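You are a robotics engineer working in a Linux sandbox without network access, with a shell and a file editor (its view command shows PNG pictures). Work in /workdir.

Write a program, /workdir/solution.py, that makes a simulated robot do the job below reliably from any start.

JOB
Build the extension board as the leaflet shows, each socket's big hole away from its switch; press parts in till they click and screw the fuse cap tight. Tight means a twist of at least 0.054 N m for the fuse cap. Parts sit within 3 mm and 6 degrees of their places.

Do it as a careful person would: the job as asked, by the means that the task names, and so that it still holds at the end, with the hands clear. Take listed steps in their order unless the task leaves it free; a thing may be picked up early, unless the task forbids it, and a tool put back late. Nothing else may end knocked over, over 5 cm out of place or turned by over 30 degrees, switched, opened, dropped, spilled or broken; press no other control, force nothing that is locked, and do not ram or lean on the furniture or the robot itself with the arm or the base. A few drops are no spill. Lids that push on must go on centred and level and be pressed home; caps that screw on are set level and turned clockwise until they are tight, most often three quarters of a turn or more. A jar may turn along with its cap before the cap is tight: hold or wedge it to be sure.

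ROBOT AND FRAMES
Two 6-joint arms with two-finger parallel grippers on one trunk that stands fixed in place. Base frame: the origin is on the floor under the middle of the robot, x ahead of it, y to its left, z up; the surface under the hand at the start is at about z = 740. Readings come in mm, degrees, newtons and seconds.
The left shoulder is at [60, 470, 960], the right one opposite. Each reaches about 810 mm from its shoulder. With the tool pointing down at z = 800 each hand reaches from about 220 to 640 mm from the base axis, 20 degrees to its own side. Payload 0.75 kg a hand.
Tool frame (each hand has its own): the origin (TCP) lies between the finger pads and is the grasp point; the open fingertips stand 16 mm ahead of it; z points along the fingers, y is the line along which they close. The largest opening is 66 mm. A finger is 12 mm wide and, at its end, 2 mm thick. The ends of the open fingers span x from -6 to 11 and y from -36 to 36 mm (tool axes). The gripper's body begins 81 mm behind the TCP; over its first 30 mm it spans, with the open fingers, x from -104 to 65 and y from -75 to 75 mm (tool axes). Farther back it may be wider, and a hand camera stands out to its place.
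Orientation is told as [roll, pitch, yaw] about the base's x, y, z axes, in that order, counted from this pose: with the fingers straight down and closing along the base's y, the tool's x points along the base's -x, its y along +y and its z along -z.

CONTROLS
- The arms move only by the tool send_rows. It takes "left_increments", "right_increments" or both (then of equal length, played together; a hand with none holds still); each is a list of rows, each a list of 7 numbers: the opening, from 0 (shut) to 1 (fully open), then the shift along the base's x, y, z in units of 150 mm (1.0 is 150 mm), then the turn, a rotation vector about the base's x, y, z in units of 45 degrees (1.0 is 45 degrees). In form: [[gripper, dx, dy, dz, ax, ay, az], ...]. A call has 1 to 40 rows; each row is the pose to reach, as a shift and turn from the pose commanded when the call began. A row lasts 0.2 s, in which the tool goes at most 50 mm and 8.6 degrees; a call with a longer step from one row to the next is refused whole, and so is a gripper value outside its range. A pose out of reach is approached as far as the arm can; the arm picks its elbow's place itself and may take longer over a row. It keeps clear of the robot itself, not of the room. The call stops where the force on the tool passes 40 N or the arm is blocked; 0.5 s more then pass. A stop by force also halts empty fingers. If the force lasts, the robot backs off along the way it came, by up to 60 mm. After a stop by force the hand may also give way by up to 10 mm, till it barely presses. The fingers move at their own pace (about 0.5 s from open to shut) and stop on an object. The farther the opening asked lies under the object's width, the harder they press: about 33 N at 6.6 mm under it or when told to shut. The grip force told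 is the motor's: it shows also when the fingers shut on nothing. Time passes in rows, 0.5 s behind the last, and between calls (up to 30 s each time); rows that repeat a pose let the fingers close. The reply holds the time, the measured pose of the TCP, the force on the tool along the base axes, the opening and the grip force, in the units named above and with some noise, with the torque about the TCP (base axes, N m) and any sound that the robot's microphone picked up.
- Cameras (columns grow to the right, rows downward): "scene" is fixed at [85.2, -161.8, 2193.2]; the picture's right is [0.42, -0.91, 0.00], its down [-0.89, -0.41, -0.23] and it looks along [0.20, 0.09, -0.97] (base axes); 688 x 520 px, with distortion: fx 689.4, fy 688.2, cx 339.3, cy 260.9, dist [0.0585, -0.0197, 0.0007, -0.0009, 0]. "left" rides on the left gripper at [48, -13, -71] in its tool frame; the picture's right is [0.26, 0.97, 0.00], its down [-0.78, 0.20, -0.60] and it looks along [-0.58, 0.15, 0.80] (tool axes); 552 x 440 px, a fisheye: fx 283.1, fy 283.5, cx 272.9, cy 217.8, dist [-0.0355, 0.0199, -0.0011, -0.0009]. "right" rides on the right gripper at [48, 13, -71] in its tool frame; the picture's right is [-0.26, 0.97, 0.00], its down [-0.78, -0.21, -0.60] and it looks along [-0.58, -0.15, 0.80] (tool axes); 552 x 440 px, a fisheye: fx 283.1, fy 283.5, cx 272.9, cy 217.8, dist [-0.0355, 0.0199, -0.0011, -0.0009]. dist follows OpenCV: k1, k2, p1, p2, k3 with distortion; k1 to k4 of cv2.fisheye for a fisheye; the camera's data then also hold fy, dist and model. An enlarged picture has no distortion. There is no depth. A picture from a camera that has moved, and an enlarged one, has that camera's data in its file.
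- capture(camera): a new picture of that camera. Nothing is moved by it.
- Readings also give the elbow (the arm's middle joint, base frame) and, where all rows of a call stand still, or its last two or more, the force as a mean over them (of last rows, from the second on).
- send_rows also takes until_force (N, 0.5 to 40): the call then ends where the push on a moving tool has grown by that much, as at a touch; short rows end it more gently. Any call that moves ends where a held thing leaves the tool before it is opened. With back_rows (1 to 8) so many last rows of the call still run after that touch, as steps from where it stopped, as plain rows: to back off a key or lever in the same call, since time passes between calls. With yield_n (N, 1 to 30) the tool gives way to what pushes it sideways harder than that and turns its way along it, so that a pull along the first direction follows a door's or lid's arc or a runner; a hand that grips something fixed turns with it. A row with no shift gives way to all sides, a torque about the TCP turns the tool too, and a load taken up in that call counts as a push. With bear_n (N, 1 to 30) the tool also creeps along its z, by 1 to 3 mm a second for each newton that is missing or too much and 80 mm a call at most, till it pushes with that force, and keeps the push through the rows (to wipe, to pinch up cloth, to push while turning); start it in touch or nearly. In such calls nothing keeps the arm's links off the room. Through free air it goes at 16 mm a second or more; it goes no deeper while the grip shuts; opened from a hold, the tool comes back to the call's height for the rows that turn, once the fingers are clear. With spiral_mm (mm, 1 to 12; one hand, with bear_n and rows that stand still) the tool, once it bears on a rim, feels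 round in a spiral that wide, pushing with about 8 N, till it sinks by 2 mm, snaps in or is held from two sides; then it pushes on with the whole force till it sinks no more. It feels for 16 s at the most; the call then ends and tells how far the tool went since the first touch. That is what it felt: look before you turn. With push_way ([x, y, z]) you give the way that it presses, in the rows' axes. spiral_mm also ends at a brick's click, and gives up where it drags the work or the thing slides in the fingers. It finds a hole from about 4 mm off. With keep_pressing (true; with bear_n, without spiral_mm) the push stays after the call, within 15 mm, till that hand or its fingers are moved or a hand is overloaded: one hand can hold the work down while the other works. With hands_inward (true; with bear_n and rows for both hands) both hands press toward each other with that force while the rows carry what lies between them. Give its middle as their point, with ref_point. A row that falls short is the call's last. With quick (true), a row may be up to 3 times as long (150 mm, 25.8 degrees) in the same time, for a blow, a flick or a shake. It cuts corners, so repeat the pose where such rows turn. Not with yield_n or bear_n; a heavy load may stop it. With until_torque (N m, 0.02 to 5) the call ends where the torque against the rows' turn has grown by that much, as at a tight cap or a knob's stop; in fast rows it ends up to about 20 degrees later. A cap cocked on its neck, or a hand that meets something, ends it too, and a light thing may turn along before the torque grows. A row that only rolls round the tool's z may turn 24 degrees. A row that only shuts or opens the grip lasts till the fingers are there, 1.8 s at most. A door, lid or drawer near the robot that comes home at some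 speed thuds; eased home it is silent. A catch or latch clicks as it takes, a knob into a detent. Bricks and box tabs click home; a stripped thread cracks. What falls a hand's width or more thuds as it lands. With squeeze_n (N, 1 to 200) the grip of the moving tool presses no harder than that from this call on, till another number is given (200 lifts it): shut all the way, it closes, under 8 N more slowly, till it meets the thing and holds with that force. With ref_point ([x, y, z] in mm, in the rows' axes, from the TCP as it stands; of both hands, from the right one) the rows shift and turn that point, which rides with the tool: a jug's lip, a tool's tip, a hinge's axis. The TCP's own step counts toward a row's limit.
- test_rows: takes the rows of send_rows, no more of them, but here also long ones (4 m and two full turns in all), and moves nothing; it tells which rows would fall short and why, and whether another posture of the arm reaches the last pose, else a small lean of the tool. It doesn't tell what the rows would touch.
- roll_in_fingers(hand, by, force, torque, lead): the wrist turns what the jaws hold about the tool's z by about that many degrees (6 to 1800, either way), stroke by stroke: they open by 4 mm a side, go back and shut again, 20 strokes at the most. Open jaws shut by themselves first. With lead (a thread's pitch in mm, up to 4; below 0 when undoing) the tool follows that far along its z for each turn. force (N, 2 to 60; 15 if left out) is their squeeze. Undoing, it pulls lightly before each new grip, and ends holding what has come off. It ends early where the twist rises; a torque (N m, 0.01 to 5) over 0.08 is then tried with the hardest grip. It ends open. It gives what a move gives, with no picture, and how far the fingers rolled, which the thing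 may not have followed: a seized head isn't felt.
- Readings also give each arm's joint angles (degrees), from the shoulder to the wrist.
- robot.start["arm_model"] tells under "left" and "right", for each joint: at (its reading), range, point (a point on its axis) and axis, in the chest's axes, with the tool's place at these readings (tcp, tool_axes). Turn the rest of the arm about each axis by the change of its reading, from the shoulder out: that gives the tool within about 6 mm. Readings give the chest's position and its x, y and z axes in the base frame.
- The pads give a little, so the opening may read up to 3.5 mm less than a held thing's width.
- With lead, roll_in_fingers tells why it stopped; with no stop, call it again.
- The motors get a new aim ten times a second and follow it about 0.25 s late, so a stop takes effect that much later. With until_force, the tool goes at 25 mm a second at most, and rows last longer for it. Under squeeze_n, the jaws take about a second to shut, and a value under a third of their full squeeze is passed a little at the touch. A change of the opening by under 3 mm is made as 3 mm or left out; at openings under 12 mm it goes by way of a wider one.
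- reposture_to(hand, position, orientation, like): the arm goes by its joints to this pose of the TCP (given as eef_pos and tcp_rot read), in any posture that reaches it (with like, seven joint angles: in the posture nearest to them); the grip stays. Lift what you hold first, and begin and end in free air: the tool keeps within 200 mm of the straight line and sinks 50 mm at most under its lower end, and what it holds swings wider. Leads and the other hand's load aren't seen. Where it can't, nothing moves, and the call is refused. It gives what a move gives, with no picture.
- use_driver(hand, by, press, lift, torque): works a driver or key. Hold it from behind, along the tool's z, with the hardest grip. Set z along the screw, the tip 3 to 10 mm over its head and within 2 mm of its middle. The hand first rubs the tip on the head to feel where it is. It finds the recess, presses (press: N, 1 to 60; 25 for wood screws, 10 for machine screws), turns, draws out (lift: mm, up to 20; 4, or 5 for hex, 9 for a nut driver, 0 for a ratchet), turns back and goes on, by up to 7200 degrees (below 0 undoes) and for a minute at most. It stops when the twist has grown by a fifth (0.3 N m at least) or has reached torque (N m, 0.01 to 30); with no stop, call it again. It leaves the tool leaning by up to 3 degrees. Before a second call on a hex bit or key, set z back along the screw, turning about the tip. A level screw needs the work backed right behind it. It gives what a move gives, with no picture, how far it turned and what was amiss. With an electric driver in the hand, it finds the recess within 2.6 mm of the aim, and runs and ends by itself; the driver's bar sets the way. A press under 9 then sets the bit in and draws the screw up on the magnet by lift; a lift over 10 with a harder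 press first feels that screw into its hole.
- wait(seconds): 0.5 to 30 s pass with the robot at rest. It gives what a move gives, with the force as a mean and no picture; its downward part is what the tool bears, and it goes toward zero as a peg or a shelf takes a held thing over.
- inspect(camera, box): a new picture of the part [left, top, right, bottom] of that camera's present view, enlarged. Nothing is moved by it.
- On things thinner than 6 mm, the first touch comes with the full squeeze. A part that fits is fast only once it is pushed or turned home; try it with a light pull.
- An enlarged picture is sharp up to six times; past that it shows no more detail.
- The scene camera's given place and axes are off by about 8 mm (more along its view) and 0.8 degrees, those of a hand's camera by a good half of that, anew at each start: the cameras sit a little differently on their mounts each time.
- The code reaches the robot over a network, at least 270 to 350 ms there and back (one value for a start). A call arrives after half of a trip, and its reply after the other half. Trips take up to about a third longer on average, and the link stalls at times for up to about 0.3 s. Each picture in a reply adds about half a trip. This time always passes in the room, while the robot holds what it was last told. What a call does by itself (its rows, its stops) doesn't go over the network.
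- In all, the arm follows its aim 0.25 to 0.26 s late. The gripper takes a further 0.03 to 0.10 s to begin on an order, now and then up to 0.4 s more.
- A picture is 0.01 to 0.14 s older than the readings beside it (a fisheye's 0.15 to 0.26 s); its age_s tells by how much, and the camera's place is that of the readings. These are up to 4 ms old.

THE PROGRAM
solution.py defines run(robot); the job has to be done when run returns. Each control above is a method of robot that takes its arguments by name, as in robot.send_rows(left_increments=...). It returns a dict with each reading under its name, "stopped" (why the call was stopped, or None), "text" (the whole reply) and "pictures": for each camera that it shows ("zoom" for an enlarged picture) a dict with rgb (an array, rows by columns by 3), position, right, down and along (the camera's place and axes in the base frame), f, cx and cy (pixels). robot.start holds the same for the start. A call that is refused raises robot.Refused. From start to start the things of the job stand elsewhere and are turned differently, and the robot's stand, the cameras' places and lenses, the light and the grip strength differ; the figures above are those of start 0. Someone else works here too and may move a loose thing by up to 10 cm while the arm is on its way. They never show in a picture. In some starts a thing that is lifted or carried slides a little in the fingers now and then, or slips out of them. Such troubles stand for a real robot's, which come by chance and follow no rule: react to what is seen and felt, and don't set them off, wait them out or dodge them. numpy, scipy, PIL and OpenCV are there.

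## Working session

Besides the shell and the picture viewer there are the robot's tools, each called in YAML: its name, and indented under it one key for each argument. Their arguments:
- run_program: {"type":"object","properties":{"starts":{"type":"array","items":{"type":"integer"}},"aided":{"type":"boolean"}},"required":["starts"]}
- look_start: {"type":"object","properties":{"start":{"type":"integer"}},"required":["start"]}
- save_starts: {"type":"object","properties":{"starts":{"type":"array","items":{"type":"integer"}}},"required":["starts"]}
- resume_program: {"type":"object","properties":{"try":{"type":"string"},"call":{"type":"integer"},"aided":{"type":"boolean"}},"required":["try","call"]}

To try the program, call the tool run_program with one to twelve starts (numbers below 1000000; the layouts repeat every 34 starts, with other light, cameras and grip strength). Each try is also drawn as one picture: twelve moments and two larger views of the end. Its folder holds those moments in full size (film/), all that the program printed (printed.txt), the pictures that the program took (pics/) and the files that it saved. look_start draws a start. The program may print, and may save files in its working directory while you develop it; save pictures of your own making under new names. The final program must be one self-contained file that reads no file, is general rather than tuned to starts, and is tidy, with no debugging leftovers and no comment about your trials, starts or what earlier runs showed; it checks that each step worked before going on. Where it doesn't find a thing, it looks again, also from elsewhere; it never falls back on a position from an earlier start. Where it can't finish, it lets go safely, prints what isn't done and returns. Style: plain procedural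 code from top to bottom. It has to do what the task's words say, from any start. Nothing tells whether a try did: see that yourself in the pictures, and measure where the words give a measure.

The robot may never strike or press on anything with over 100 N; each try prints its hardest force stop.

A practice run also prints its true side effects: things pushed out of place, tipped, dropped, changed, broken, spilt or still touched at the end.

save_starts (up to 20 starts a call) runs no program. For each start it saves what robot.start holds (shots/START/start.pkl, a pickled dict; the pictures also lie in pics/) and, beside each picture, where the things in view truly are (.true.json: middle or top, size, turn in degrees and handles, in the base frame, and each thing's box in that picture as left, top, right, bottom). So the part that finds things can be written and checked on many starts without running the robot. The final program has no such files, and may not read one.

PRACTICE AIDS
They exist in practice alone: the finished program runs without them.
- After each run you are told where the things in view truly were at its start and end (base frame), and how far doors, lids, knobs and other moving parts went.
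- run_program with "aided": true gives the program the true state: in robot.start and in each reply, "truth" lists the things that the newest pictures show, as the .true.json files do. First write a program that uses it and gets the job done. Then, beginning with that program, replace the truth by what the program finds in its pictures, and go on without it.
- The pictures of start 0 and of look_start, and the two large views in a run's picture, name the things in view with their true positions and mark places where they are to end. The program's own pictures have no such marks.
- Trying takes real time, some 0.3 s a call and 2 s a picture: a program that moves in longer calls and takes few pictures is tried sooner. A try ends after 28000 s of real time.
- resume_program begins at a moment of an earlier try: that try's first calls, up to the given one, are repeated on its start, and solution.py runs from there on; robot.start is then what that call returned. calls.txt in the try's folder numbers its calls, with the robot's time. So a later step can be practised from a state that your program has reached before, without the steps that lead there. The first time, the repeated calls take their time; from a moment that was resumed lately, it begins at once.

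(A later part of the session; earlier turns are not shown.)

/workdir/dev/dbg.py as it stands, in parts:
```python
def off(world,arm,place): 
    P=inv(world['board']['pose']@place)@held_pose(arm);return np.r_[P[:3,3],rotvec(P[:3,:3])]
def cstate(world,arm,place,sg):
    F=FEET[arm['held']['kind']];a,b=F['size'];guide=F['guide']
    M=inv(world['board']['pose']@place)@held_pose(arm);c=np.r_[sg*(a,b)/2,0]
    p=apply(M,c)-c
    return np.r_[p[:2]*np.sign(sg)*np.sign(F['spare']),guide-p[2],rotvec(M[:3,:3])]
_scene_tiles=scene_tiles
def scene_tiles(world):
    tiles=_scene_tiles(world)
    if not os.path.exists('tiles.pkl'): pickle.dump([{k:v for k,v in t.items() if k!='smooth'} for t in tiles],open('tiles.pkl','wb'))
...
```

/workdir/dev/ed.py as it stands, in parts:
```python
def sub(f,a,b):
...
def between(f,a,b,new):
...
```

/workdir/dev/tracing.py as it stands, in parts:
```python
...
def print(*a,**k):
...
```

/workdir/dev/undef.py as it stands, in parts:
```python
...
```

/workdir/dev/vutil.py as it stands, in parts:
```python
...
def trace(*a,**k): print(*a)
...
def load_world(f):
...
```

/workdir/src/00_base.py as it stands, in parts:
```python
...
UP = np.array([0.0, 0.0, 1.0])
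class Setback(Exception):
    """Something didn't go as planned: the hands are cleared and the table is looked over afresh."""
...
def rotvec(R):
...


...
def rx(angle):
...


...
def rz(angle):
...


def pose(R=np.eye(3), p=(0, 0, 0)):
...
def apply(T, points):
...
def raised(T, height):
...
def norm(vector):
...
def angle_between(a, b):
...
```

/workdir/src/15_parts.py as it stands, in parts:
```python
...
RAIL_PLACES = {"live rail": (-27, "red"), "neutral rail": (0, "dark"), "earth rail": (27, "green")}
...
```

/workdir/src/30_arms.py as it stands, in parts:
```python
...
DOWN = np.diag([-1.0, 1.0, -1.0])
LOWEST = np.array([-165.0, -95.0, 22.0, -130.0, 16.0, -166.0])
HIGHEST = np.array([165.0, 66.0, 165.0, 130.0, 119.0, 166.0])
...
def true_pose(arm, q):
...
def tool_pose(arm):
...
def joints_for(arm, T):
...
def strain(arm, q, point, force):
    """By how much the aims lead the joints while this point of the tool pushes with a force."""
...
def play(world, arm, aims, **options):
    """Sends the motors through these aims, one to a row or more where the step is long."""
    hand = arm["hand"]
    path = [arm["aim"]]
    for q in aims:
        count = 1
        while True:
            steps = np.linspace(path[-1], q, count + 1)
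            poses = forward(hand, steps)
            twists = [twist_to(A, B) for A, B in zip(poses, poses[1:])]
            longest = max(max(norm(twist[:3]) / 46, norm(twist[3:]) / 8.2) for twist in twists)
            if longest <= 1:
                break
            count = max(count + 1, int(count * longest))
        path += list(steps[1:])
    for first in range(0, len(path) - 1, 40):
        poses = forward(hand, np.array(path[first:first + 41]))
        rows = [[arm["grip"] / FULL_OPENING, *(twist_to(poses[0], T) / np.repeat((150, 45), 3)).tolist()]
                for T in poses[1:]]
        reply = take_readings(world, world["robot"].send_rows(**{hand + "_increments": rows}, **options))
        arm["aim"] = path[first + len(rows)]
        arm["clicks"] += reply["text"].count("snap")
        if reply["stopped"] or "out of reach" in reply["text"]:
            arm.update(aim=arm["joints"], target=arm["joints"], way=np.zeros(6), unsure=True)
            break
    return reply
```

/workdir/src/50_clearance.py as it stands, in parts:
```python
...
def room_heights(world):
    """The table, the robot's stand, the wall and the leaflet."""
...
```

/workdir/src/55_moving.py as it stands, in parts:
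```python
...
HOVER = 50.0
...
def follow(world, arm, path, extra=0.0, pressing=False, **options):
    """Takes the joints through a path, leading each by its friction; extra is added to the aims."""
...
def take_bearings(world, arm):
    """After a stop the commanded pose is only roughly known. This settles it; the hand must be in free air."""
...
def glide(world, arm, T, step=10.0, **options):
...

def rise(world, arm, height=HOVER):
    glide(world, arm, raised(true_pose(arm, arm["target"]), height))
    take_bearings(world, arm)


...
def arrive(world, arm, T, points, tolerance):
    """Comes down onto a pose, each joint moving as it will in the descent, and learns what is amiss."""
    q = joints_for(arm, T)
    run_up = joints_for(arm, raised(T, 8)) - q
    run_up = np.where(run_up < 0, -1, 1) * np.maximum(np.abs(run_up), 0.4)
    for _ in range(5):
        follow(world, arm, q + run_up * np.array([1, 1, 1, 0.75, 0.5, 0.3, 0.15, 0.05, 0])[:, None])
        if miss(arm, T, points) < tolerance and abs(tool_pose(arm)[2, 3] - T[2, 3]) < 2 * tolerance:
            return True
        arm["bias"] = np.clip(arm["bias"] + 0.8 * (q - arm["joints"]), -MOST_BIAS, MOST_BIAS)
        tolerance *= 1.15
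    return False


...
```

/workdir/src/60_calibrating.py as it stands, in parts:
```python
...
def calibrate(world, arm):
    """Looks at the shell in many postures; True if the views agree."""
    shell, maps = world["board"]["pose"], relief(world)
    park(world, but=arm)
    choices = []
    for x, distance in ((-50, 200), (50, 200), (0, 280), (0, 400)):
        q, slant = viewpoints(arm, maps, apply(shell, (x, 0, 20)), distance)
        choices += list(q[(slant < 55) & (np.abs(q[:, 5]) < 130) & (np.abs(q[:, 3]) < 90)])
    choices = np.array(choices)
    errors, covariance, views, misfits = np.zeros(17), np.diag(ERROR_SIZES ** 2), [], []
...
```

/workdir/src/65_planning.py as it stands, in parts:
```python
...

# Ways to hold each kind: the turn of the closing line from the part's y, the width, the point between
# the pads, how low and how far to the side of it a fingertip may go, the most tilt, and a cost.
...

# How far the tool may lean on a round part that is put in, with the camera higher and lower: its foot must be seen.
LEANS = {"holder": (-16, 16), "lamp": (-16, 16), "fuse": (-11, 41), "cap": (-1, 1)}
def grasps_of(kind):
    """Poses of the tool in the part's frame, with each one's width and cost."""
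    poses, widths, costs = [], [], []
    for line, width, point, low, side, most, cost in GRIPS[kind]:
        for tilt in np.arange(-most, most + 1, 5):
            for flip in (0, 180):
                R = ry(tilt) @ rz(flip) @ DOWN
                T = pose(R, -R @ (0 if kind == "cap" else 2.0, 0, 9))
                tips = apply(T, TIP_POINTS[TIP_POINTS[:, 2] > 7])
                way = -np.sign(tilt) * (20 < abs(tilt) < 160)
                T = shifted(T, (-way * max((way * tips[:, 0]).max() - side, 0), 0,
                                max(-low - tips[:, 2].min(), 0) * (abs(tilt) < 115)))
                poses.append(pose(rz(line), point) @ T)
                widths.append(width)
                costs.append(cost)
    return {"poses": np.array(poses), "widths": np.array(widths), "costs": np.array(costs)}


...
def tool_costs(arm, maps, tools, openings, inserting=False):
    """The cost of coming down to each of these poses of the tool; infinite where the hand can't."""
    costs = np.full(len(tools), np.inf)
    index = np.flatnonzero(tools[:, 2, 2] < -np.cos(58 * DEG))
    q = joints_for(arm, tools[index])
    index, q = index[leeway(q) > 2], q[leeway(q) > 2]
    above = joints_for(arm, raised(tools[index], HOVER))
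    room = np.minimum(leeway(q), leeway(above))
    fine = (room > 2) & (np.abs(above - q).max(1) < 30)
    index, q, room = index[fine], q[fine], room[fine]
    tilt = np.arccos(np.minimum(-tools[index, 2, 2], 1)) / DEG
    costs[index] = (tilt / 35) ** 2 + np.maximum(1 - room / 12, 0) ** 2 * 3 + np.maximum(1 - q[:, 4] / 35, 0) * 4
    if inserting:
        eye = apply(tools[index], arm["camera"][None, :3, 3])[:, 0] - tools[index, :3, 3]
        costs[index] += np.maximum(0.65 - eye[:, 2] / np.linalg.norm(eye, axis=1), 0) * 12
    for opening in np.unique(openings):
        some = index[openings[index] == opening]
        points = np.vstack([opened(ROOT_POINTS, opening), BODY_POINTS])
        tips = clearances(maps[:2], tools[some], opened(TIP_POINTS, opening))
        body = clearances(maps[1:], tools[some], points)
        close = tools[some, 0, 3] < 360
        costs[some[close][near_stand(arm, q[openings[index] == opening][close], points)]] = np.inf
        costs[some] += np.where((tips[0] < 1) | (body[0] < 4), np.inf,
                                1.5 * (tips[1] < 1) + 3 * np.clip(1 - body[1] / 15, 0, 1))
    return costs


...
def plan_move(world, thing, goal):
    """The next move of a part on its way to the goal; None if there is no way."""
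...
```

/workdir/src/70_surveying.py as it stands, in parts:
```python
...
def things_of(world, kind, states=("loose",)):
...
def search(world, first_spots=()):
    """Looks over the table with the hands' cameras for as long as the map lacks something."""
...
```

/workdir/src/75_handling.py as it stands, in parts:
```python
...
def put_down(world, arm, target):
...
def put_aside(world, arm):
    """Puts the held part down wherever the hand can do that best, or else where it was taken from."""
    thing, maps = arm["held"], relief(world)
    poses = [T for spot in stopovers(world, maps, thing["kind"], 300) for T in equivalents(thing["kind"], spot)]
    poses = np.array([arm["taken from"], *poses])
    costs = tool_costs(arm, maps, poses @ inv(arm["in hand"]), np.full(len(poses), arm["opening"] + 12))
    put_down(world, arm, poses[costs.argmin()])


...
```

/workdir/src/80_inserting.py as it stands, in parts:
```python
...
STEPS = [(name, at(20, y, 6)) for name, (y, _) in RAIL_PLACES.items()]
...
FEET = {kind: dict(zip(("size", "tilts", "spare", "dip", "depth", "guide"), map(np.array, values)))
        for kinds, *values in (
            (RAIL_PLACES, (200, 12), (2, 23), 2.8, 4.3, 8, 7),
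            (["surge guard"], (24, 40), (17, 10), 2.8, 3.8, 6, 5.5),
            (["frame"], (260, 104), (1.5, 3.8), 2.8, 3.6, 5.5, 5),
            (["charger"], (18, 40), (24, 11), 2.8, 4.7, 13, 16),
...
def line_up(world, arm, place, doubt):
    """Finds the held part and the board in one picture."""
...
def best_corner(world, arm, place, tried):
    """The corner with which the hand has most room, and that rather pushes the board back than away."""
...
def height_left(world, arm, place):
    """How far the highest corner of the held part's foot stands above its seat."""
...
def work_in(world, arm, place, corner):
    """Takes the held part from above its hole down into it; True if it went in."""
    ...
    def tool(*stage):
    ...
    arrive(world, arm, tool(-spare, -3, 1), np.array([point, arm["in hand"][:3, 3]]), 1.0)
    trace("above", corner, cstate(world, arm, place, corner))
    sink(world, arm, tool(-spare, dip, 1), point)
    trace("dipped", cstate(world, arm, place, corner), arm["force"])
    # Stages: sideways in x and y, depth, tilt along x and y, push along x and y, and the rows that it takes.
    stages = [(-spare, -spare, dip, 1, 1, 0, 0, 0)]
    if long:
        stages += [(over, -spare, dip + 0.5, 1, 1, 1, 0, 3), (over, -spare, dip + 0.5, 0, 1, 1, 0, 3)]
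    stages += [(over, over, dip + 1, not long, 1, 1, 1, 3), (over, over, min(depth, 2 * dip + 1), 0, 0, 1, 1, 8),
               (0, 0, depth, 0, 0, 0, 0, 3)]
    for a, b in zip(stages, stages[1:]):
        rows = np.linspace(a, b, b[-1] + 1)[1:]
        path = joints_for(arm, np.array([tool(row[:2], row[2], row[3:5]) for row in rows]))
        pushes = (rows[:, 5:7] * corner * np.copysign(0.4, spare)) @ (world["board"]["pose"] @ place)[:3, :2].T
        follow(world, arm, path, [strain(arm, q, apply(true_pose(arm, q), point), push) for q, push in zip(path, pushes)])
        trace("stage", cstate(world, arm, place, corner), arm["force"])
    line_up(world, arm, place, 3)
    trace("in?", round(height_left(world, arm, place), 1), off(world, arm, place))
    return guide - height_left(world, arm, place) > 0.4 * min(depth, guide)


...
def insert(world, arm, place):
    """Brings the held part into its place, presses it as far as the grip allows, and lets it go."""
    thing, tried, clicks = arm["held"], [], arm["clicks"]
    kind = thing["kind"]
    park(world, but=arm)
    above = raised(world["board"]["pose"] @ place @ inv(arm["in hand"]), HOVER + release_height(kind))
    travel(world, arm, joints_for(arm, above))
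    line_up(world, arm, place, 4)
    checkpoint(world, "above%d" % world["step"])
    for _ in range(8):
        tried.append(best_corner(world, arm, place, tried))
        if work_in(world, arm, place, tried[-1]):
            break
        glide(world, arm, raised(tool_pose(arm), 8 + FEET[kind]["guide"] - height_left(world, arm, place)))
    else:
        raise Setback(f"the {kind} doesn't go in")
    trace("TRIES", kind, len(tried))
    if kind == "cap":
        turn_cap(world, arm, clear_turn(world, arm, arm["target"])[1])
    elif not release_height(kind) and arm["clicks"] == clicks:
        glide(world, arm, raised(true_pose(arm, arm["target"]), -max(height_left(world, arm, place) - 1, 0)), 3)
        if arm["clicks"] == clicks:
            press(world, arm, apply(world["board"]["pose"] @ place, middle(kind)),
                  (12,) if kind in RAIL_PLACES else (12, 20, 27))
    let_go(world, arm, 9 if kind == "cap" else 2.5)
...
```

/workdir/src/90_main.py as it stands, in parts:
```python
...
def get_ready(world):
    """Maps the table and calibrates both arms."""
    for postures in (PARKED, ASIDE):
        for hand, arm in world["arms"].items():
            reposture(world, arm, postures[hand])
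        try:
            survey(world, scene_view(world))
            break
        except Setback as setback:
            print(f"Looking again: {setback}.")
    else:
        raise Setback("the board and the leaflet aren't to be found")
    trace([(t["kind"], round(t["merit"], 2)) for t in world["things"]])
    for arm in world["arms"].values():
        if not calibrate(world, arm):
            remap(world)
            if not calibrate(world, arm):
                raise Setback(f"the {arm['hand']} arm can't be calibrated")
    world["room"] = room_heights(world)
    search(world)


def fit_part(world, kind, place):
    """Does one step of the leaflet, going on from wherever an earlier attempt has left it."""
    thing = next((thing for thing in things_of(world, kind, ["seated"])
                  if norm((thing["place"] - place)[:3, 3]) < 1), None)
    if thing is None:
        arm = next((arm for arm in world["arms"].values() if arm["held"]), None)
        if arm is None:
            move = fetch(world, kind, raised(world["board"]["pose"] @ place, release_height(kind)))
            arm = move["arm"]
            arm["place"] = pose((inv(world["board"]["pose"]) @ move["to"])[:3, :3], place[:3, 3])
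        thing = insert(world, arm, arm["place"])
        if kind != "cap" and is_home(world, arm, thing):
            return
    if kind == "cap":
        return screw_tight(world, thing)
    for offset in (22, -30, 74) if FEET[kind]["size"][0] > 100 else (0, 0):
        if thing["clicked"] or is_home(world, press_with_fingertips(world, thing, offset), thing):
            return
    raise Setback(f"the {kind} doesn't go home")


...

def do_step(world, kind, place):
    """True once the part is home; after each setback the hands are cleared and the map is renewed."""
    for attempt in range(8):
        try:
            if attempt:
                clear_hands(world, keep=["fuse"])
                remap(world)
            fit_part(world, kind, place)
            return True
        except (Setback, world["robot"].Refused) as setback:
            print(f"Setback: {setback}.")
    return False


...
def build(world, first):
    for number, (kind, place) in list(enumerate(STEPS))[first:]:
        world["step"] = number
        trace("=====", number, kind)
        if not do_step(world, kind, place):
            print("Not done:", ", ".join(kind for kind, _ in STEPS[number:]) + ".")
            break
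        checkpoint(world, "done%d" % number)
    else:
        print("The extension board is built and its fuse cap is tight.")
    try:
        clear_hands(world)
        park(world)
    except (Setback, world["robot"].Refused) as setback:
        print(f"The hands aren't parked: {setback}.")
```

```bash
cd /workdir && awk '/===== 18 cap/,0' runs/048_start0/log.txt | cut -c1-190 | head -80; echo; awk '/===== 18 cap/,0' runs/048_start9/log.txt | cut -c1-170 | grep -vE "corners|in hand" | head -80
```

```text
[830] ===== 18 cap 
[830] plan cap right False 4.0 22.3 [ 470.32 -368.32  740.  ] [286.88 -51.61 740.  ] tilts [0, 0] 
[832] look cap [(0.84)] [-3.3  -5.2   0.52 -0.24 -0.28  2.51] #227
[836] at grasp [-1.05 -0.2  -1.16  0.19  0.19 -0.17] [ 0.8 -0.1  1.5] 
[837] shut 20.9 22.3 [-1.15 -0.21 -1.28  0.18  0.28 -0.17] [ 1.7 -0.2  4.3] 
[839] in hand cap [0.51 0.73 0.69] [-0.23  0.52 -0.26 -0.72 -0.15  0.21] #228
[841] in hand cap [0.67 0.73 0.66] [-0.05  0.52 -0.05 -0.71 -0.09  0.15] #229
[843] put down [-0.6  -0.26 -0.22 -0.02  0.17  0.04] [ 0.1  0.5 10. ] 
[845] plan cap left True 0.0 22.3 [286.88 -51.61 740.  ] [402.22 130.71 797.34] tilts [0, 0] 
[848] look cap [(0.76)] [-1.08  0.94 -0.27  0.04 -0.31 -3.11] #230
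[851] at grasp [-0.29 -0.24  1.05 -0.21  0.1   0.08] [ 0.6 -1.9  1.6] 
[852] shut 20.9 22.3 [ 0.28  0.09  0.86 -0.04 -0.29  0.16] [ 0.3 -0.5  6.6] 
[854] in hand cap [0.41 0.68 0.66] [-0.74  0.62 -0.29 -0.15 -0.94  0.11] #231
[856] in hand cap [0.71 0.67 0.68] [-0.74  0.62 -0.29 -0.15 -0.94  0.11] #232
[856] board 0.84 [-0.28  0.9   0.39  0.16 -0.05  0.15] #233
CHECKPOINT above18 856
[856] corners [1.16 1.77 1.43 0.92 0.3  0.26 0.05 0.64] [29. 27. 29. 33. 30. 24. 29. 34.] [12. 11. 11. 11. 12. 11.  6. 11.] [50. 46. 35. 47. 53. 35. 34. 34.] 
[858] in hand cap [0.64 0.63 0.65] [-0.92  0.65  1.92  0.54  5.8  -0.01] #234
[858] board 0.84 [-0.24 -0.14  0.35  0.17  0.15 -0.17] #235
[860] above [-0. -1.] [ 0.34 -0.82 -3.33  9.77  0.03  0.08] 
[862] dipped [ 0.95 -1.02  1.38  9.75 -0.    0.03] [ 0.4 -1.3  1.7] 
[863] stage [-0.96  1.51  3.74  9.81  0.19 -0.08] [-4.2  3.4  1.2] 
[864] stage [-0.68  1.54  4.02  0.04  0.07  0.2 ] [-5.   3.8  1.5] 
[865] stage [-0.58  1.61  3.92 -0.04  0.06  0.39] [ 3.2 -1.7 -0.5] 
[867] in hand cap [0.25 0.56 0.55] [-2.26  0.06 -2.74 -1.04  1.55 -0.05] #236
[867] board 0.82 [-2.08  1.52  0.22 -0.    0.1   0.35] #237
[867] in? 4.0 [1.51 1.91 3.94 0.07 0.06 0.03] 
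[867] TRIES cap 1 
[869] stroke 96.0 147.94350449118613 [-1.56 -1.18 -0.03] [0.14, 0.11, 0.0] [-1.4  0.5  5.9] 19.8 
[877] board 0.85 [-0.38  0.13 -0.61 -0.22  0.06  0.23] #238
[877] seat cap [0.29 0.74] [array([-0.01, -0.11, -0.59,  1.55,  0.62, -0.32]), array([ 0.28,  0.36,  6.59, 27.91,  4.3 , 14.58])] #239
Setback: the cap lies outside its place.
[888] found {} [] #240
[888] found {} [] 
[888] plan cap left True 0.6 22.3 [399.63 132.82 798.77] [399.24 133.11 797.69] tilts [28, 0] 
[890] look cap [(0.53)] [-1.85  1.84 -0.81  8.66  8.03  1.08] #241
[893] at grasp [-0.84  0.28 -0.22 -0.11  0.21 -0.06] [ 0.4 -0.1  1.8] 
[894] shut 20.1 22.3 [ 1.07  0.91  0.06 -0.03 -0.09  0.09] [ 0.6 -0.1  2.3] 
[896] in hand cap [0.42 0.57 0.7 ] [-2.12 -0.14 -0.51  2.56 -7.35  0.27] #242
[898] in hand cap [0.79 0.51 0.66] [-2.12 -0.14 -0.51  2.56 -7.35  0.27] #243
[898] board 0.82 [-0.66  0.48  0.23  0.06  0.06  0.33] #244
CHECKPOINT above18 898
[898] corners [1.32 1.91 1.46 0.88 0.15 0.08 0.02 0.57] [27. 26. 28. 33. 33. 29. 35. 32.] [10. 10. 10. 10. 10.  9.  5.  9.] [44. 44. 33. 48. 51. 45. 34. 33.] 
[900] in hand cap [0.74 0.59 0.61] [-2.12 -0.14 -0.51  2.56 -7.35  0.27] #245
[900] board 0.85 [-0.35 -1.01 -0.3  -0.01 -0.16 -0.2 ] #246
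[903] above [-0. -1.] [-0.49 -0.9  -2.86  9.93  0.01 -0.03] 
[905] dipped [-0.65 -1.42  2.09  9.78 -0.03 -0.27] [0.7 0.2 2.9] 
[906] stage [-0.53  2.3   2.39 10.28  0.11 -0.31] [-4.8  5.1  2.6] 
[907] stage [-0.98  1.38  3.01  0.46  0.18 -0.2 ] [-4.4  4.6  3. ] 
[908] stage [-0.95  1.21  2.94  0.37  0.08 -0.09] [-0.2  0.9  2.7] 
[909] in hand cap [0.73 0.62 0.55] [-2.12 -0.14 -0.51  2.56 -7.35  0.27] #247
[909] board 0.83 [-0.78 -0.14 -0.1   0.02 -0.09 -0.04] #248
[909] in? 4.9 [ 0.2   0.23  4.91  0.3   0.05 -0.05] 
[909] TRIES cap 1 
[911] stroke 112.0 150.17081631997922 [-0.17 -2.6   0.99] [-0.18, 0.05, -0.02] [ 3.9 -3.9  2.6] 21.3 
[919] board 0.86 [-3.43  0.69 -0.25 -0.32  0.2   0.92] #249
[919] seat cap [0.76 0.79] [array([ 0.08, -0.05,  4.37,  0.21, -0.87, -0.46]), array([ 1.81,  1.12,  6.29,  2.21, -3.45, -1.86])] #250
[924] stroke 312.0 155.546659281266 [-6.94  0.25 -1.84] [0.19, 0.08, 0.02] [-4.6  3.3  7.5] 20.1 
[930] board 0.83 [-5.67  0.26  0.23  0.1  -0.16  1.23] #251
[930] seat cap [0.75 0.79] [array([ 0.14,  0.07,  2.2 ,  0.67, -1.09, -0.04]), array([ 0.78,  0.65,  3.04,  2.27, -2.16, -6.35])] #252
[935] stroke 312.0 154.7796835053759 [-0.92 -0.51  0.55] [-0.04, 0.1, 0.04] [-0.8  1.6  4.2] 20.1 
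[941] board 0.86 [-1.68  0.15  0.07 -0.04  0.15  0.42] #253
[941] seat cap [0.81 0.82] [array([ 0.17, -0.08,  0.42,  0.45, -1.01, -0.26]), array([ 0.68,  0.18,  1.36,  0.87, -1.54, -9.89])] #254
[946] ROBOT send_rows stopped in row 22 (left hand): the torque grew by the amount asked; the commanded pose is now the measured one
[946] stroke 312.0 11.014828527332915 [-0.94 -1.81  0.56] [-0.05, -0.02, -0.01] [-0.3  0.5  0.6] 20.5 
[954] board 0.89 [-3.01  0.18 -0.1   0.02 -0.09  0.78] #255
[954] seat cap [0.83 0.84] [array([ 0.08,  0.04,  0.07,  0.58, -0.97, -0.3 ]), array([ 0.56,  0.36,  1.19,  0.72, -0.98,  9.19])] #256
[959] ROBOT send_rows stopped in row 3 (left hand): the torque grew by the amount asked; the commanded pose is now the measured one
[959] stroke 312.0 -150.68417391079467 [0.08 0.97 1.21] [-0.05, -0.08, -0.08] [-1.   0.   0.6] 21.3 
[967] board 0.87 [-0.93 -0.09 -0.12  0.02  0.07  0.22] #257
[967] seat cap [0.82 0.84] [array([ 0.12,  0.  , -0.28,  0.58, -0.96, -0.12]), array([ 0.54,  0.23,  0.7 ,  0.57, -1.25, -5.35])] #258
CHECKPOINT done18 967
The extension board is built and its fuse cap is tight.

[817] ===== 18 cap 
[817] plan cap right True 0.0 22.3 [ 384.4  -221.41  740.  ] [433.29 -83.82 797.74] tilts [0, 0] 
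[819] look cap [(0.8)] [-0.48 -0.63 -0.3  -0.37 -0.5   1.7 ] #227
[821] at grasp [ 0.29  0.29  0.18  0.34  0.08 -0.06] [-0.6 -0.2  2.7] 
[822] shut 20.8 22.3 [ 0.21  0.08 -0.11  0.24  0.07 -0.06] [-0.2 -1.   6.6] 
[826] board 0.83 [ 0.26  0.59  0.21 -0.    0.1   0.13] #230
CHECKPOINT above18 826
[828] board 0.78 [ 0.01 -0.63 -0.38 -0.1  -0.01 -0.16] #232
[831] above [-0. -1.] [ 0.26 -0.37 -2.11  9.88  0.01  0.21] 
[833] dipped [ 1.06 -0.94  1.78  9.78 -0.2   0.24] [0.8 0.6 2.4] 
[834] stage [ 3.36  3.    1.7  10.38 -0.49  0.34] [ 7.8  5.2 -0.4] 
[835] stage [ 2.62  3.29  1.44  0.41 -0.45  0.51] [ 5.9  6.  -1.1] 
[836] stage [ 1.85  1.72  1.24  0.02 -0.25  0.66] [-2.5 -1.6 -0.4] 
[838] board 0.84 [ 0.1   0.05 -0.07  0.2  -0.09  0.05] #234
[838] in? 9.4 [-1.88  2.07  8.98  0.16  3.47  0.55] 
[841] board 0.8 [-0.22 -0.06 -0.12 -0.09  0.14  0.03] #236
[845] above [ 0.71 -0.71] [-1.32 -0.17 -1.54  7.14  7.08  0.  ] 
[848] dipped [-2.74 -0.56  0.46  6.95  6.78  0.02] [ 3.4  1.7 10.9] 
[849] stage [-2.73 -0.55  0.07  6.95  6.59  0.14] [ 9.5  7.  -0.2] 
[850] stage [-2.22 -0.39 -1.72  0.06 -0.76 -0.02] [5.4 4.9 2.6] 
[851] stage [-3.31 -0.73 -1.89 -0.41 -0.86  0.49] [-2.2 -1.   6.2] 
[853] board 0.82 [ 0.35  0.11 -0.01  0.16 -0.09  0.05] #238
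[853] in? 10.1 [ 2.35 -0.49  9.97 -0.35 -0.69  0.44] 
[856] board 0.8 [-0.02 -0.19 -0.11 -0.03  0.06 -0.09] #240
[861] above [1. 0.] [-1.25 -0.   -3.37 -0.1  10.19 -0.02] 
[864] dipped [-1.79 -0.    0.92 -0.19  9.99 -0.  ] [-1.6 -2.   7. ] 
[865] stage [-0.86 -0.    0.5  -0.29  9.99  0.19] [ 5.2  6.2 -0.8] 
[866] stage [-0.61  0.   -1.5  -0.54 -0.04  0.19] [4.4 4.9 1.3] 
[867] stage [-0.99  0.   -1.61 -0.53 -0.34  0.1 ] [-1.4 -2.7  1.9] 
[869] board 0.84 [-0.14  0.19  0.19  0.1   0.06  0.12] #242
[869] in? 9.8 [ 0.18 -1.7   9.66 -0.61 -0.26 -0.01] 
[873] board 0.8 [ 0.09 -0.01  0.11 -0.19 -0.07 -0.04] #244
[876] above [-0.71 -0.71] [-0.12 -0.59 -1.55  6.96 -7.27  0.07] 
[878] dipped [-0.32 -0.5   2.02  6.96 -7.18  0.07] [1.7 0.5 2.1] 
[879] stage [ 1.26  0.9   2.91  7.23 -7.5  -0.17] [-2.5 -4.   1.7] 
[880] stage [-0.25  0.83  4.36  0.49 -0.28 -0.1 ] [-6.1 -8.4  2.6] 
[881] stage [-0.32  0.77  4.33  0.17  0.11 -0.22] [-0.3 -0.2  3. ] 
[883] board 0.83 [-1.47 -0.76 -0.03  0.05 -0.02 -0.36] #246
[883] in? 5.3 [ 0.01 -0.27  5.24 -0.03  0.91  0.46] 
[883] TRIES cap 4 
[885] stroke 184.0 150.20204464376192 [-0.32 -0.61 -0.58] [-0.17, 0.05, 0.02] [-0.6 -1.2  7.9] 19.8 
[891] board 0.88 [-0.07  0.31 -0.52 -0.09  0.16 -0.05] #247
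[891] seat cap [0.76 0.76] [array([ 0.01,  0.02,  3.42, -1.35,  0.11,  0.06]), array([ 0.66, -1.56,  3.63, -7.98, -2.44,  0.85])] #248
[895] stroke 304.0 147.57578476857523 [-0.9   0.48 -1.73] [0.09, -0.16, 0.04] [-4.9 -5.   1.6] 20.4 
[901] board 0.86 [-0.01  0.16  0.14 -0.03  0.08 -0.  ] #249
[901] seat cap [0.74 0.76] [array([ 0.02, -0.06,  1.55, -1.59, -0.62, -0.27]), array([ 0.19, -0.87,  2.82, -3.07, -0.51, -2.83])] #250
[907] stroke 304.0 147.66064048450758 [-0.44  0.69 -1.32] [-0.12, 0.1, 0.02] [5.6 4.1 7. ] 21.3 
[913] board 0.88 [-0.24  0.08 -0.18  0.   -0.05 -0.03] #251
[913] seat cap [0.77 0.8 ] [array([ 0.04, -0.02,  0.44, -0.61, -0.13, -0.02]), array([ 0.09, -0.4 ,  1.19, -1.05, -0.39, -3.93])] #252
[918] ROBOT send_rows stopped in row 18 (right hand): the torque grew by the amount asked; the commanded pose is now the measured one
[918] stroke 304.0 -30.13438098128555 [-0.35  0.2  -1.61] [-0.03, 0.15, -0.11] [2.  1.9 0.6] 19.9 
[924] board 0.88 [ 0.32  0.09  0.09  0.01 -0.05 -0.06] #253
[924] seat cap [0.8  0.79] [array([ 0.01, -0.03, -0.07, -0.76,  0.18,  0.03]), array([ 0.1 , -0.23,  0.04, -1.48, -0.51, -2.22])] #254
[928] ROBOT send_rows stopped in row 3 (right hand): the torque grew by the amount asked; the commanded pose is now the measured one
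[928] stroke 312.0 -153.63460436447798 [-0.82  0.03  0.55] [0.14, -0.13, -0.08] [-2.6 -3.1 -1.6] 21.1 
[934] board 0.89 [ 0.61  0.12  0.06 -0.03 -0.07  0.1 ] #255
[934] seat cap [0.79 0.81] [array([ 0.01,  0.02,  0.09, -0.53, -0.12, -0.17]), array([-0.  , -0.09,  0.16, -1.  , -0.35, -8.34])] #256
CHECKPOINT done18 934
The extension board is built and its fuse cap is tight.
```

```bash
cd /workdir && cat > dev/e50.py <<'EOF'
exec(open('dev/ed.py').read())
sub('30_arms.py','LOWEST = np.array([-165.0, -95.0,','LOWEST = np.array([-165.0, -25.0,')
# grasps along z
between('65_planning.py','# Ways to hold each kind','# How far the tool may lean','''# Ways to hold each kind: the part's axis along which the fingers close, the width, the point between
# the pads, how low and how far to the side of it a fingertip may go, the most tilt, and a cost.
CLOSINGS = {"x": rz(90), "y": np.eye(3), "z": rx(90)}
GRIPS = {
    **{name: [("y", 7.7, (x, 0, z), 6, 99, 45, abs(x) / 25 + (z > 11) * 2)
              for x in (0, -26, 26, -52, 52) for z in (11, 16)] for name in RAIL_PLACES},
    "surge guard": [("y", 40, (0, 0, 11), 3.5, 9, 110, 0), ("x", 24, (0, 0, 11), 3.5, 17, 110, 0)],
    "frame": [("y", 59.5, (-4, -26.25, 8.5), 3.5, 99, 35, 0), ("y", 20.5, (-4, -6.75, 8.5), 3.5, 99, 15, 1)]
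    + [("x", 15, (x, 16, 8.5), 3.5, 99, 35, 3) for x in (-30, 22)],
    "charger": [("y", 45, (0, 0, 24), 4.5, 8, 180, 0), ("x", 22, (0, 0, 24), 4.5, 19, 180, 0.5),
                ("z", 28, (0, 0, 14), 99, 6, 135, 2)],
    "socket": [("y", 45, (0, 0, 24), 4.5, 19, 180, 0), ("x", 44, (0, 0, 24), 4.5, 19, 180, 0)],
    "switch": [("y", 30, (0, 0, 24), 4.5, 8, 180, 0), ("x", 22, (0, 0, 24), 4.5, 12, 180, 0),
               ("z", 29, (0, 0, 14.5), 99, 6, 135, 2)],
    "holder": [("y", 19.6, (0, 0, 24), 4.5, 7, 120, 0), ("z", 36, (0, 0, 18), 99, 5, 135, 3)],
    "lamp": [("y", 14, (0, 0, 24.5), 5, 4.7, 120, 0), ("z", 30, (0, 0, 15), 99, 4, 135, 3)],
    "cover": [("y", 56.8, (-4, -27.6, 8), 3, 99, 25, 0), ("y", 15.1, (-4, -6.75, 8), 3, 99, 20, 1),
              ("y", 56.8, (-4, -27.6, 7), 5, 99, 35, 0.2)]
    + [("x", 6.6, (x, 14, 7), 5, 99, 35, 3) for x in (-30, 22)],
    "fuse": [("y", 6, (0, 0, 26), 7, 1.8, 110, 0)],
    "cap": [("y", 22.3, (0, 0, 14), 7, 9, 110, 0)],
}

''')
sub('65_planning.py','''        for tilt in np.arange(-most, most + 1, 5):
            for flip in (0, 180):''','''        for tilt in np.arange(-most, most + 1, 5):
            for flip in (0, 180) if line != "z" or abs(tilt) >= 45 else ():''')
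sub('65_planning.py','poses.append(pose(rz(line), point) @ T)','poses.append(pose(CLOSINGS[line], point) @ T)')
sub('65_planning.py','''        costs[index] += np.maximum(0.65 - eye[:, 2] / np.linalg.norm(eye, axis=1), 0) * 12
''','''        costs[index] += np.maximum(0.65 - eye[:, 2] / np.linalg.norm(eye, axis=1), 0) * 12
        costs[index] += np.maximum(tilt - 38, 0) / 4
''')
# relax, rise
sub('55_moving.py','''def rise(world, arm, height=HOVER):
    glide(world, arm, raised(true_pose(arm, arm["target"]), height))
    take_bearings(world, arm)
''','''def relax(world, arm):
    """Aims where the joints are, so that the hand no longer strains against what it touches."""
    arm["target"], arm["way"] = arm["joints"], np.zeros(6)
    follow(world, arm, [arm["target"]], pressing=True)


def rise(world, arm, height=HOVER):
    T = raised(true_pose(arm, arm["target"]), height)
    if glide(world, arm, T, pressing=True)["stopped"]:
        glide(world, arm, T)
    take_bearings(world, arm)
''')
between('80_inserting.py','''    stages += [(over, over, dip + 1, not long, 1, 1, 1, 3)''','''    line_up(world, arm, place, 3)
    trace("in?"''','''    righted = min(depth, 2 * dip + 1)
    stages += [(over, over, dip + 1, not long, 1, 1, 1, 3),
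               (over, over, (dip + 1 + righted) / 2, (not long) / 2, 0.5, 1, 1, 4),
               (over, over, righted, 0, 0, 1, 1, 4), (0, 0, depth, 0, 0, 0, 0, 3)]
    for a, b in zip(stages, stages[1:]):
        rows = np.linspace(a, b, b[-1] + 1)[1:]
        tools = np.array([tool(row[:2], row[2], row[3:5]) for row in rows])
        path = joints_for(arm, tools)
        pushes = (rows[:, 5:7] * corner * np.copysign(0.4, spare)) @ (world["board"]["pose"] @ place)[:3, :2].T
        follow(world, arm, path, [strain(arm, q, apply(true_pose(arm, q), point), push) for q, push in zip(path, pushes)])
        trace("stage", cstate(world, arm, place, corner), arm["force"])
        if apply(tool_pose(arm), point)[2] - apply(tools[-1], point)[2] > 4.5:
            break
    relax(world, arm)
''')
sub('80_inserting.py','''    for _ in range(8):
        tried.append(best_corner(world, arm, place, tried))
        if work_in(world, arm, place, tried[-1]):
            break
        glide(world, arm, raised(tool_pose(arm), 8 + FEET[kind]["guide"] - height_left(world, arm, place)))
    else:
        raise Setback(f"the {kind} doesn't go in")
''','''    while True:
        tried.append(best_corner(world, arm, place, tried))
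        if work_in(world, arm, place, tried[-1]):
            break
        glide(world, arm, raised(tool_pose(arm), 8 + FEET[kind]["guide"] - height_left(world, arm, place)))
        if len(tried) == 4 or norm(rotvec((arm["grasp"] @ arm["in hand"])[:3, :3])) > 10:
            raise Setback(f"the {kind} doesn't go in")
''')
sub('75_handling.py','''    put_down(world, arm, poses[costs.argmin()])''','''    put_down(world, arm, poses[(costs + 3 * (poses[:, 2, 2] < 0.9)).argmin()])''')
between('90_main.py','''    for arm in world["arms"].values():
        if not calibrate(world, arm):''','''    world["room"] = room_heights(world)
    search''','''    for arm in world["arms"].values():
        if not persist(world, calibrate, arm):
            raise Setback(f"the {arm['hand']} arm can't be calibrated")
''')
sub('90_main.py','''    world["room"] = room_heights(world)
    search(world)
''','''    world["room"] = room_heights(world)
    persist(world, search)
''')
sub('90_main.py','''def do_step(world, kind, place):
    """True once the part is home; after each setback the hands are cleared and the map is renewed."""''','''def persist(world, step, *arguments):
    """True once the step is done; after each setback the hands are cleared and the map is renewed."""''')
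sub('90_main.py','''            fit_part(world, kind, place)
            return True''','''            step(world, *arguments)
            return True''')
sub('90_main.py','if not do_step(world, kind, place):','if not persist(world, fit_part, kind, place):')
sub('60_calibrating.py','"""Looks at the shell in many postures; True if the views agree."""','"""Looks at the shell in many postures, till enough views agree on the arm\'s errors."""')
sub('60_calibrating.py','''            return True
    return False''','''            return
    raise Setback(f"the {arm['hand']} camera's views of the shell don't agree")''')
EOF
python3 dev/e50.py && ./build.sh dev/dbg.py && python3 dev/undef.py; cat dev/s4.py; cat dev/vutil.py; cat dev/par.sh; ls runs | tr '\n' ' '
```

```text
unused x in lathe
unused y in lathe
unused diameter in lathe
unused T in placed
unused seen in refine
unused world in enlarge
unused ys in enlarge
unused side in cover_leaflet
unused rests in find_things
unused spacing in frame_points
unused spacing in finger_points
unused without in relief
unused stations in resample
unused T in sensitivity
unused maps in options
unused inserting in options
unused tools in options
unused openings in options
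unused but in board_model
unused kind in things_of
unused states in things_of
unused maps in hand_view
unused thing in neighbours
unused reach in neighbours
unused others in look_at
unused tilt in look_at
unused enough in look_in_hand
unused tried in best_corner
unused maps in press_with_fingertips
unused k in log
unused k in print
never used: ['_', 'grasps_of', 'rail_faces', 'restore', 'run', 'sys', 'time']
exec(open('dev/s1.py').read().split("if __name__")[0])
NAMES={'board shell':'shell','grid frame':'frame','socket module':'socket','switch module':'switch','charging module':'charger'}
for d in sys.argv[1:]:
    n=int(d.split('start')[1]);w=fake_world(n)
    v=add_contrast(top_view(tiles_of(d),WORK_LOW,WORK_HIGH))
    t0=time.time();read_survey(w,v);F=w['things']
    tr=truth(n)['things'];res=[]
    for t in tr:
        k=NAMES.get(t['name'],t['name']);c=[centre_of(f)[:2]-t['centre'][:2] for f in F if f['kind']==k]
        if k in MODELS: res.append((k,np.array(t['centre'][:2]),min(c,key=norm) if c else np.array([999,999.])))
    E=np.array([r[2] for r in res]);m=np.median(E,0);ok=np.linalg.norm(E-m,axis=1)<15
    A=np.c_[np.array([r[1] for r in res]),np.ones(len(res))];E=E-A@np.linalg.lstsq(A[ok],E[ok],rcond=None)[0]
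    print(d[5:],'%.0fs'%(time.time()-t0),len(F),'weak:',' '.join('%s:%d'%(t['kind'][:4],t['merit']*100) for t in F if t['merit']<.78),'BAD:',[(r[0],e.round().tolist()) for r,e in zip(res,E) if norm(e)>4],flush=True)
    im=wire(v,[(MODELS[t['kind']],t['pose']) for t in F],1);P=project(v,apply(w['leaflet'],[(0,-215,0),(0,215,0)]))[0].astype(int);cv2.line(im,P[0],P[1],(255,0,0),3)
    cv2.drawContours(im,cv2.findContours(v['on table'],cv2.RETR_LIST,cv2.CHAIN_APPROX_SIMPLE)[0],-1,(0,255,255),2)
    Image.fromarray(im).save('v/map%d.png'%n)
import json,sys,pickle,time
from PIL import Image
import os,glob
for f in sorted(glob.glob('/workdir/src/[0-9]*.py')):
    exec(compile(open(f).read(),f,'exec'))
np.set_printoptions(precision=2,suppress=True,linewidth=200)
def mkpic(p):
    rgb=p['rgb']
    return {'rgb':rgb,'f':p['f'],'centre':np.array([p['cx'],p['cy']])-0.5,'smooth':cv2.GaussianBlur(rgb.astype(np.float32),(0,0),1.0),
      'pose':pose(Rotation.from_matrix(np.array([p['right'],p['down'],p['along']]).T).as_matrix(),p['position'])}
def loadpic(f):
    p=json.load(open(f[:-4]+'.json'));p['rgb']=np.array(Image.open(f).convert('RGB'));return mkpic(p)
def overlay(pic,fits,gamma=.7):
    im=(255*(pic['rgb']/255.)**gamma).astype(np.uint8)
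    for r in fits:
        if r is None: continue
        px=project(pic,apply(r['pose'],r['edges']['points']))[0]
        for (u,v),m in zip(px,r['matched']):
            cv2.circle(im,(int(round(u)),int(round(v))),1,(0,255,0) if m>.5 else (255,0,255),-1)
    return im
def wire(pic,things,gamma=.7,im=None,col=(255,255,0)):
    if im is None: im=(255*(pic['rgb']/255.)**gamma).astype(np.uint8)
    h,w=im.shape[:2]
    n,f,c,o,s=draw(pic,things,(0,0,w,h));s=s[f]
    e=np.zeros((h,w),bool);e[:,:-1]|=s[:,1:]!=s[:,:-1];e[:-1]|=s[1:]!=s[:-1]
    im[e]=col;return im
def rectify(pic,T,z,ra,rb,s,grid=10,gamma=.7):
    A,B=np.meshgrid(np.arange(ra[0],ra[1],1/s),np.arange(rb[1],rb[0],-1/s))
    uv=project(pic,apply(T,np.stack([A,B,np.full(A.shape,z)],-1)))[0].astype(np.float32)
    im=cv2.remap(pic['rgb'],uv[...,0],uv[...,1],cv2.INTER_CUBIC)
    im=(255*(im/255.)**gamma).astype(np.uint8)
    if grid:
        ov=im.copy()
        for x in range(int(np.ceil(ra[0]/grid))*grid,ra[1],grid):
            cv2.line(ov,(int((x-ra[0])*s),0),(int((x-ra[0])*s),9999),(0,255,255),1);cv2.putText(im,str(x),(int((x-ra[0])*s),10),0,.3,(255,255,0))
        for y in range(int(np.ceil(rb[0]/grid))*grid,rb[1],grid):
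            cv2.line(ov,(0,int((rb[1]-y)*s)),(9999,int((rb[1]-y)*s)),(0,255,255),1);cv2.putText(im,str(y),(0,int((rb[1]-y)*s)),0,.3,(255,255,0))
        im=cv2.addWeighted(im,.75,ov,.25,0)
    return im
def grid(ims,cols,out,scale=1):
    h=max(i.shape[0] for i in ims);w=max(i.shape[1] for i in ims);rows=(len(ims)+cols-1)//cols
    M=np.zeros((h*rows,w*cols,3),np.uint8)
    for j,i in enumerate(ims): M[j//cols*h:j//cols*h+i.shape[0],j%cols*w:j%cols*w+i.shape[1]]=i
    if scale!=1: M=cv2.resize(M,None,fx=scale,fy=scale,interpolation=cv2.INTER_AREA)
    Image.fromarray(M).save(out)
def trace(*a,**k): print(*a)
def fake_world(n):
    st=pickle.load(open(f'/workdir/shots/{n%34}/start.pkl','rb'))
    w={'arms':{h:new_arm(st,h) for h in HANDS},'moves':0};take_readings(w,st);return w
def load_world(f):
    w=pickle.load(open(f,'rb'));w['table']=np.unpackbits(w['table']).reshape(MAP_SIZE)>0;w['room']=room_heights(w);return w
#!/bin/bash
s=$1; shift; a=(); b=(); i=0; for x in "$@"; do if ((i%2)); then b+=($x); else a+=($x); fi; i=$((i+1)); done
python3 $s "${a[@]}" > /tmp/a.txt 2>&1 & python3 $s "${b[@]}" > /tmp/b.txt 2>&1; wait; cat /tmp/a.txt /tmp/b.txt
003_start0 004_start0 004_start1 005_start0 006_start0 007_start0 007_start13 007_start2 007_start27 007_start30 007_start6 008_start0 008_start1 009_start0 010_start0 010_start17 011_start1 011_start11 011_start14 011_start24 011_start25 011_start31 011_start32 011_start4 011_start8 011_start9 012_start0 013_start0 014_start0 015_start0 016_start0 017_start0 018_start0 019_start0 020_start0 021_start0 022_start0 023_start0 024_start0 025_start0 026_start0 027_start0 028_start0 029_start0 030_start0 031_start0 032_start0 033_start0 034_start0 035_start0 036_start0 037_start0 038_start0 039_start0 040_start0 041_start0 042_start0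 043_start0 044_start0 045_start0 046_start0 047_start0 048_start0 048_start1 048_start4 048_start9 
```

```bash
cd /workdir && cat > dev/t50.py <<'EOF'
exec(open('dev/vutil.py').read())
w=load_world('runs/048_start1/ck_done12.pkl')
kind,place=STEPS[13]
for t in things_of(w,kind):
    t=t
    for i in range(4):
        t0=time.time();m=plan_move(w,t,w['board']['pose']@place)
        if m is None: print(None);break
        print(m['arm']['hand'],m['final'],round(m['cost'],1),m['width'],m['from'][:3,3],m['to'][:3,3],[round(angle_between(-(m[e] @ m["grasp"])[:3, 2], UP)) for e in ("from", "to")],round(time.time()-t0,1))
        if m['final']: break
        t['pose']=m['to'];w['moves']+=1
for n in (0,1,9):
    w=load_world('runs/048_start%d/ck_cal.pkl'%n)
    for kind,place in STEPS:
        if kind in('charger','switch','holder','lamp'):
            t=things_of(w,kind)[0];s=''
            for i in range(4):
                t0=time.time();m=plan_move(w,t,w['board']['pose']@place)
                if m is None: s+='None';break
                s+=' | %s c%.1f w%d %s %.1fs'%(m['arm']['hand'][0],m['cost'],m['width'],[round(angle_between(-(m[e] @ m["grasp"])[:3, 2], UP)) for e in ("from", "to")],time.time()-t0)
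                if m['final']: break
                t['pose']=m['to'];w['moves']+=1
            print(n,kind,s)
        else: t=things_of(w,kind)[0]
        t.update(state='seated',place=place,pose=w['board']['pose']@place)
EOF
python3 dev/t50.py
```

```text
left False 9.0 29 [235.63  71.31 748.84] [527.   312.43 748.84] [9, 9] 1.0
left True 2.9 30 [527.   312.43 748.84] [353.21 128.81 764.12] [48, 35] 0.0
0 charger  | r c7.3 w45 [2, 2] 0.6s | l c3.3 w45 [43, 40] 0.0s
0 switch  | r c6.4 w30 [53, 30] 0.0s
0 switch  | r c3.2 w30 [48, 35] 0.0s
0 switch  | r c7.1 w30 [38, 45] 0.7s | r c0.0 w30 [5, 5] 0.0s
0 switch  | r c7.1 w30 [7, 7] 0.7s | r c2.9 w30 [48, 35] 0.0s
0 holder  | r c7.3 w19 [45, 45] 1.2s | l c0.0 w19 [0, 0] 0.0s
0 lamp  | l c11.3 w14 [0, 0] 0.8s | l c7.3 w14 [45, 45] 0.7s | l c0.0 w14 [0, 0] 0.0s
1 charger  | l c6.5 w45 [38, 45] 0.0s
1 switch  | l c7.4 w30 [7, 7] 0.9s | l c3.2 w30 [48, 35] 0.0s
1 switch  | r c6.8 w30 [38, 45] 0.7s | l c0.0 w30 [0, 0] 0.0s
1 switch  | l c9.3 w29 [9, 9] 0.9s | l c3.2 w30 [48, 35] 0.0s
1 switch  | r c3.5 w30 [43, 40] 0.0s
1 holder  | l c8.0 w19 [35, 55] 1.3s | l c0.0 w19 [0, 0] 0.1s
1 lamp  | l c7.3 w14 [40, 50] 1.2s | l c0.0 w14 [0, 0] 0.0s
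9 charger  | r c9.9 w45 [2, 2] 0.5s | r c5.9 w45 [48, 35] 0.0s
9 switch  | r c7.7 w30 [28, 55] 0.7s | r c0.0 w30 [5, 5] 0.0s
9 switch  | r c7.1 w30 [33, 50] 0.7s | l c0.2 w22 [10, 10] 0.0s
9 switch  | r c7.9 w30 [17, 17] 0.8s | l c3.4 w30 [48, 35] 0.0s
9 switch  | r c7.4 w30 [17, 17] 0.7s | l c2.9 w30 [48, 35] 0.0s
9 holder  | l c12.5 w19 [5, 5] 1.0s | l c7.3 w19 [45, 45] 1.0s | r c0.0 w19 [0, 0] 0.1s
9 lamp  | r c11.9 w14 [5, 5] 1.2s | r c7.6 w14 [40, 50] 1.0s | r c0.0 w14 [0, 0] 0.1s
```

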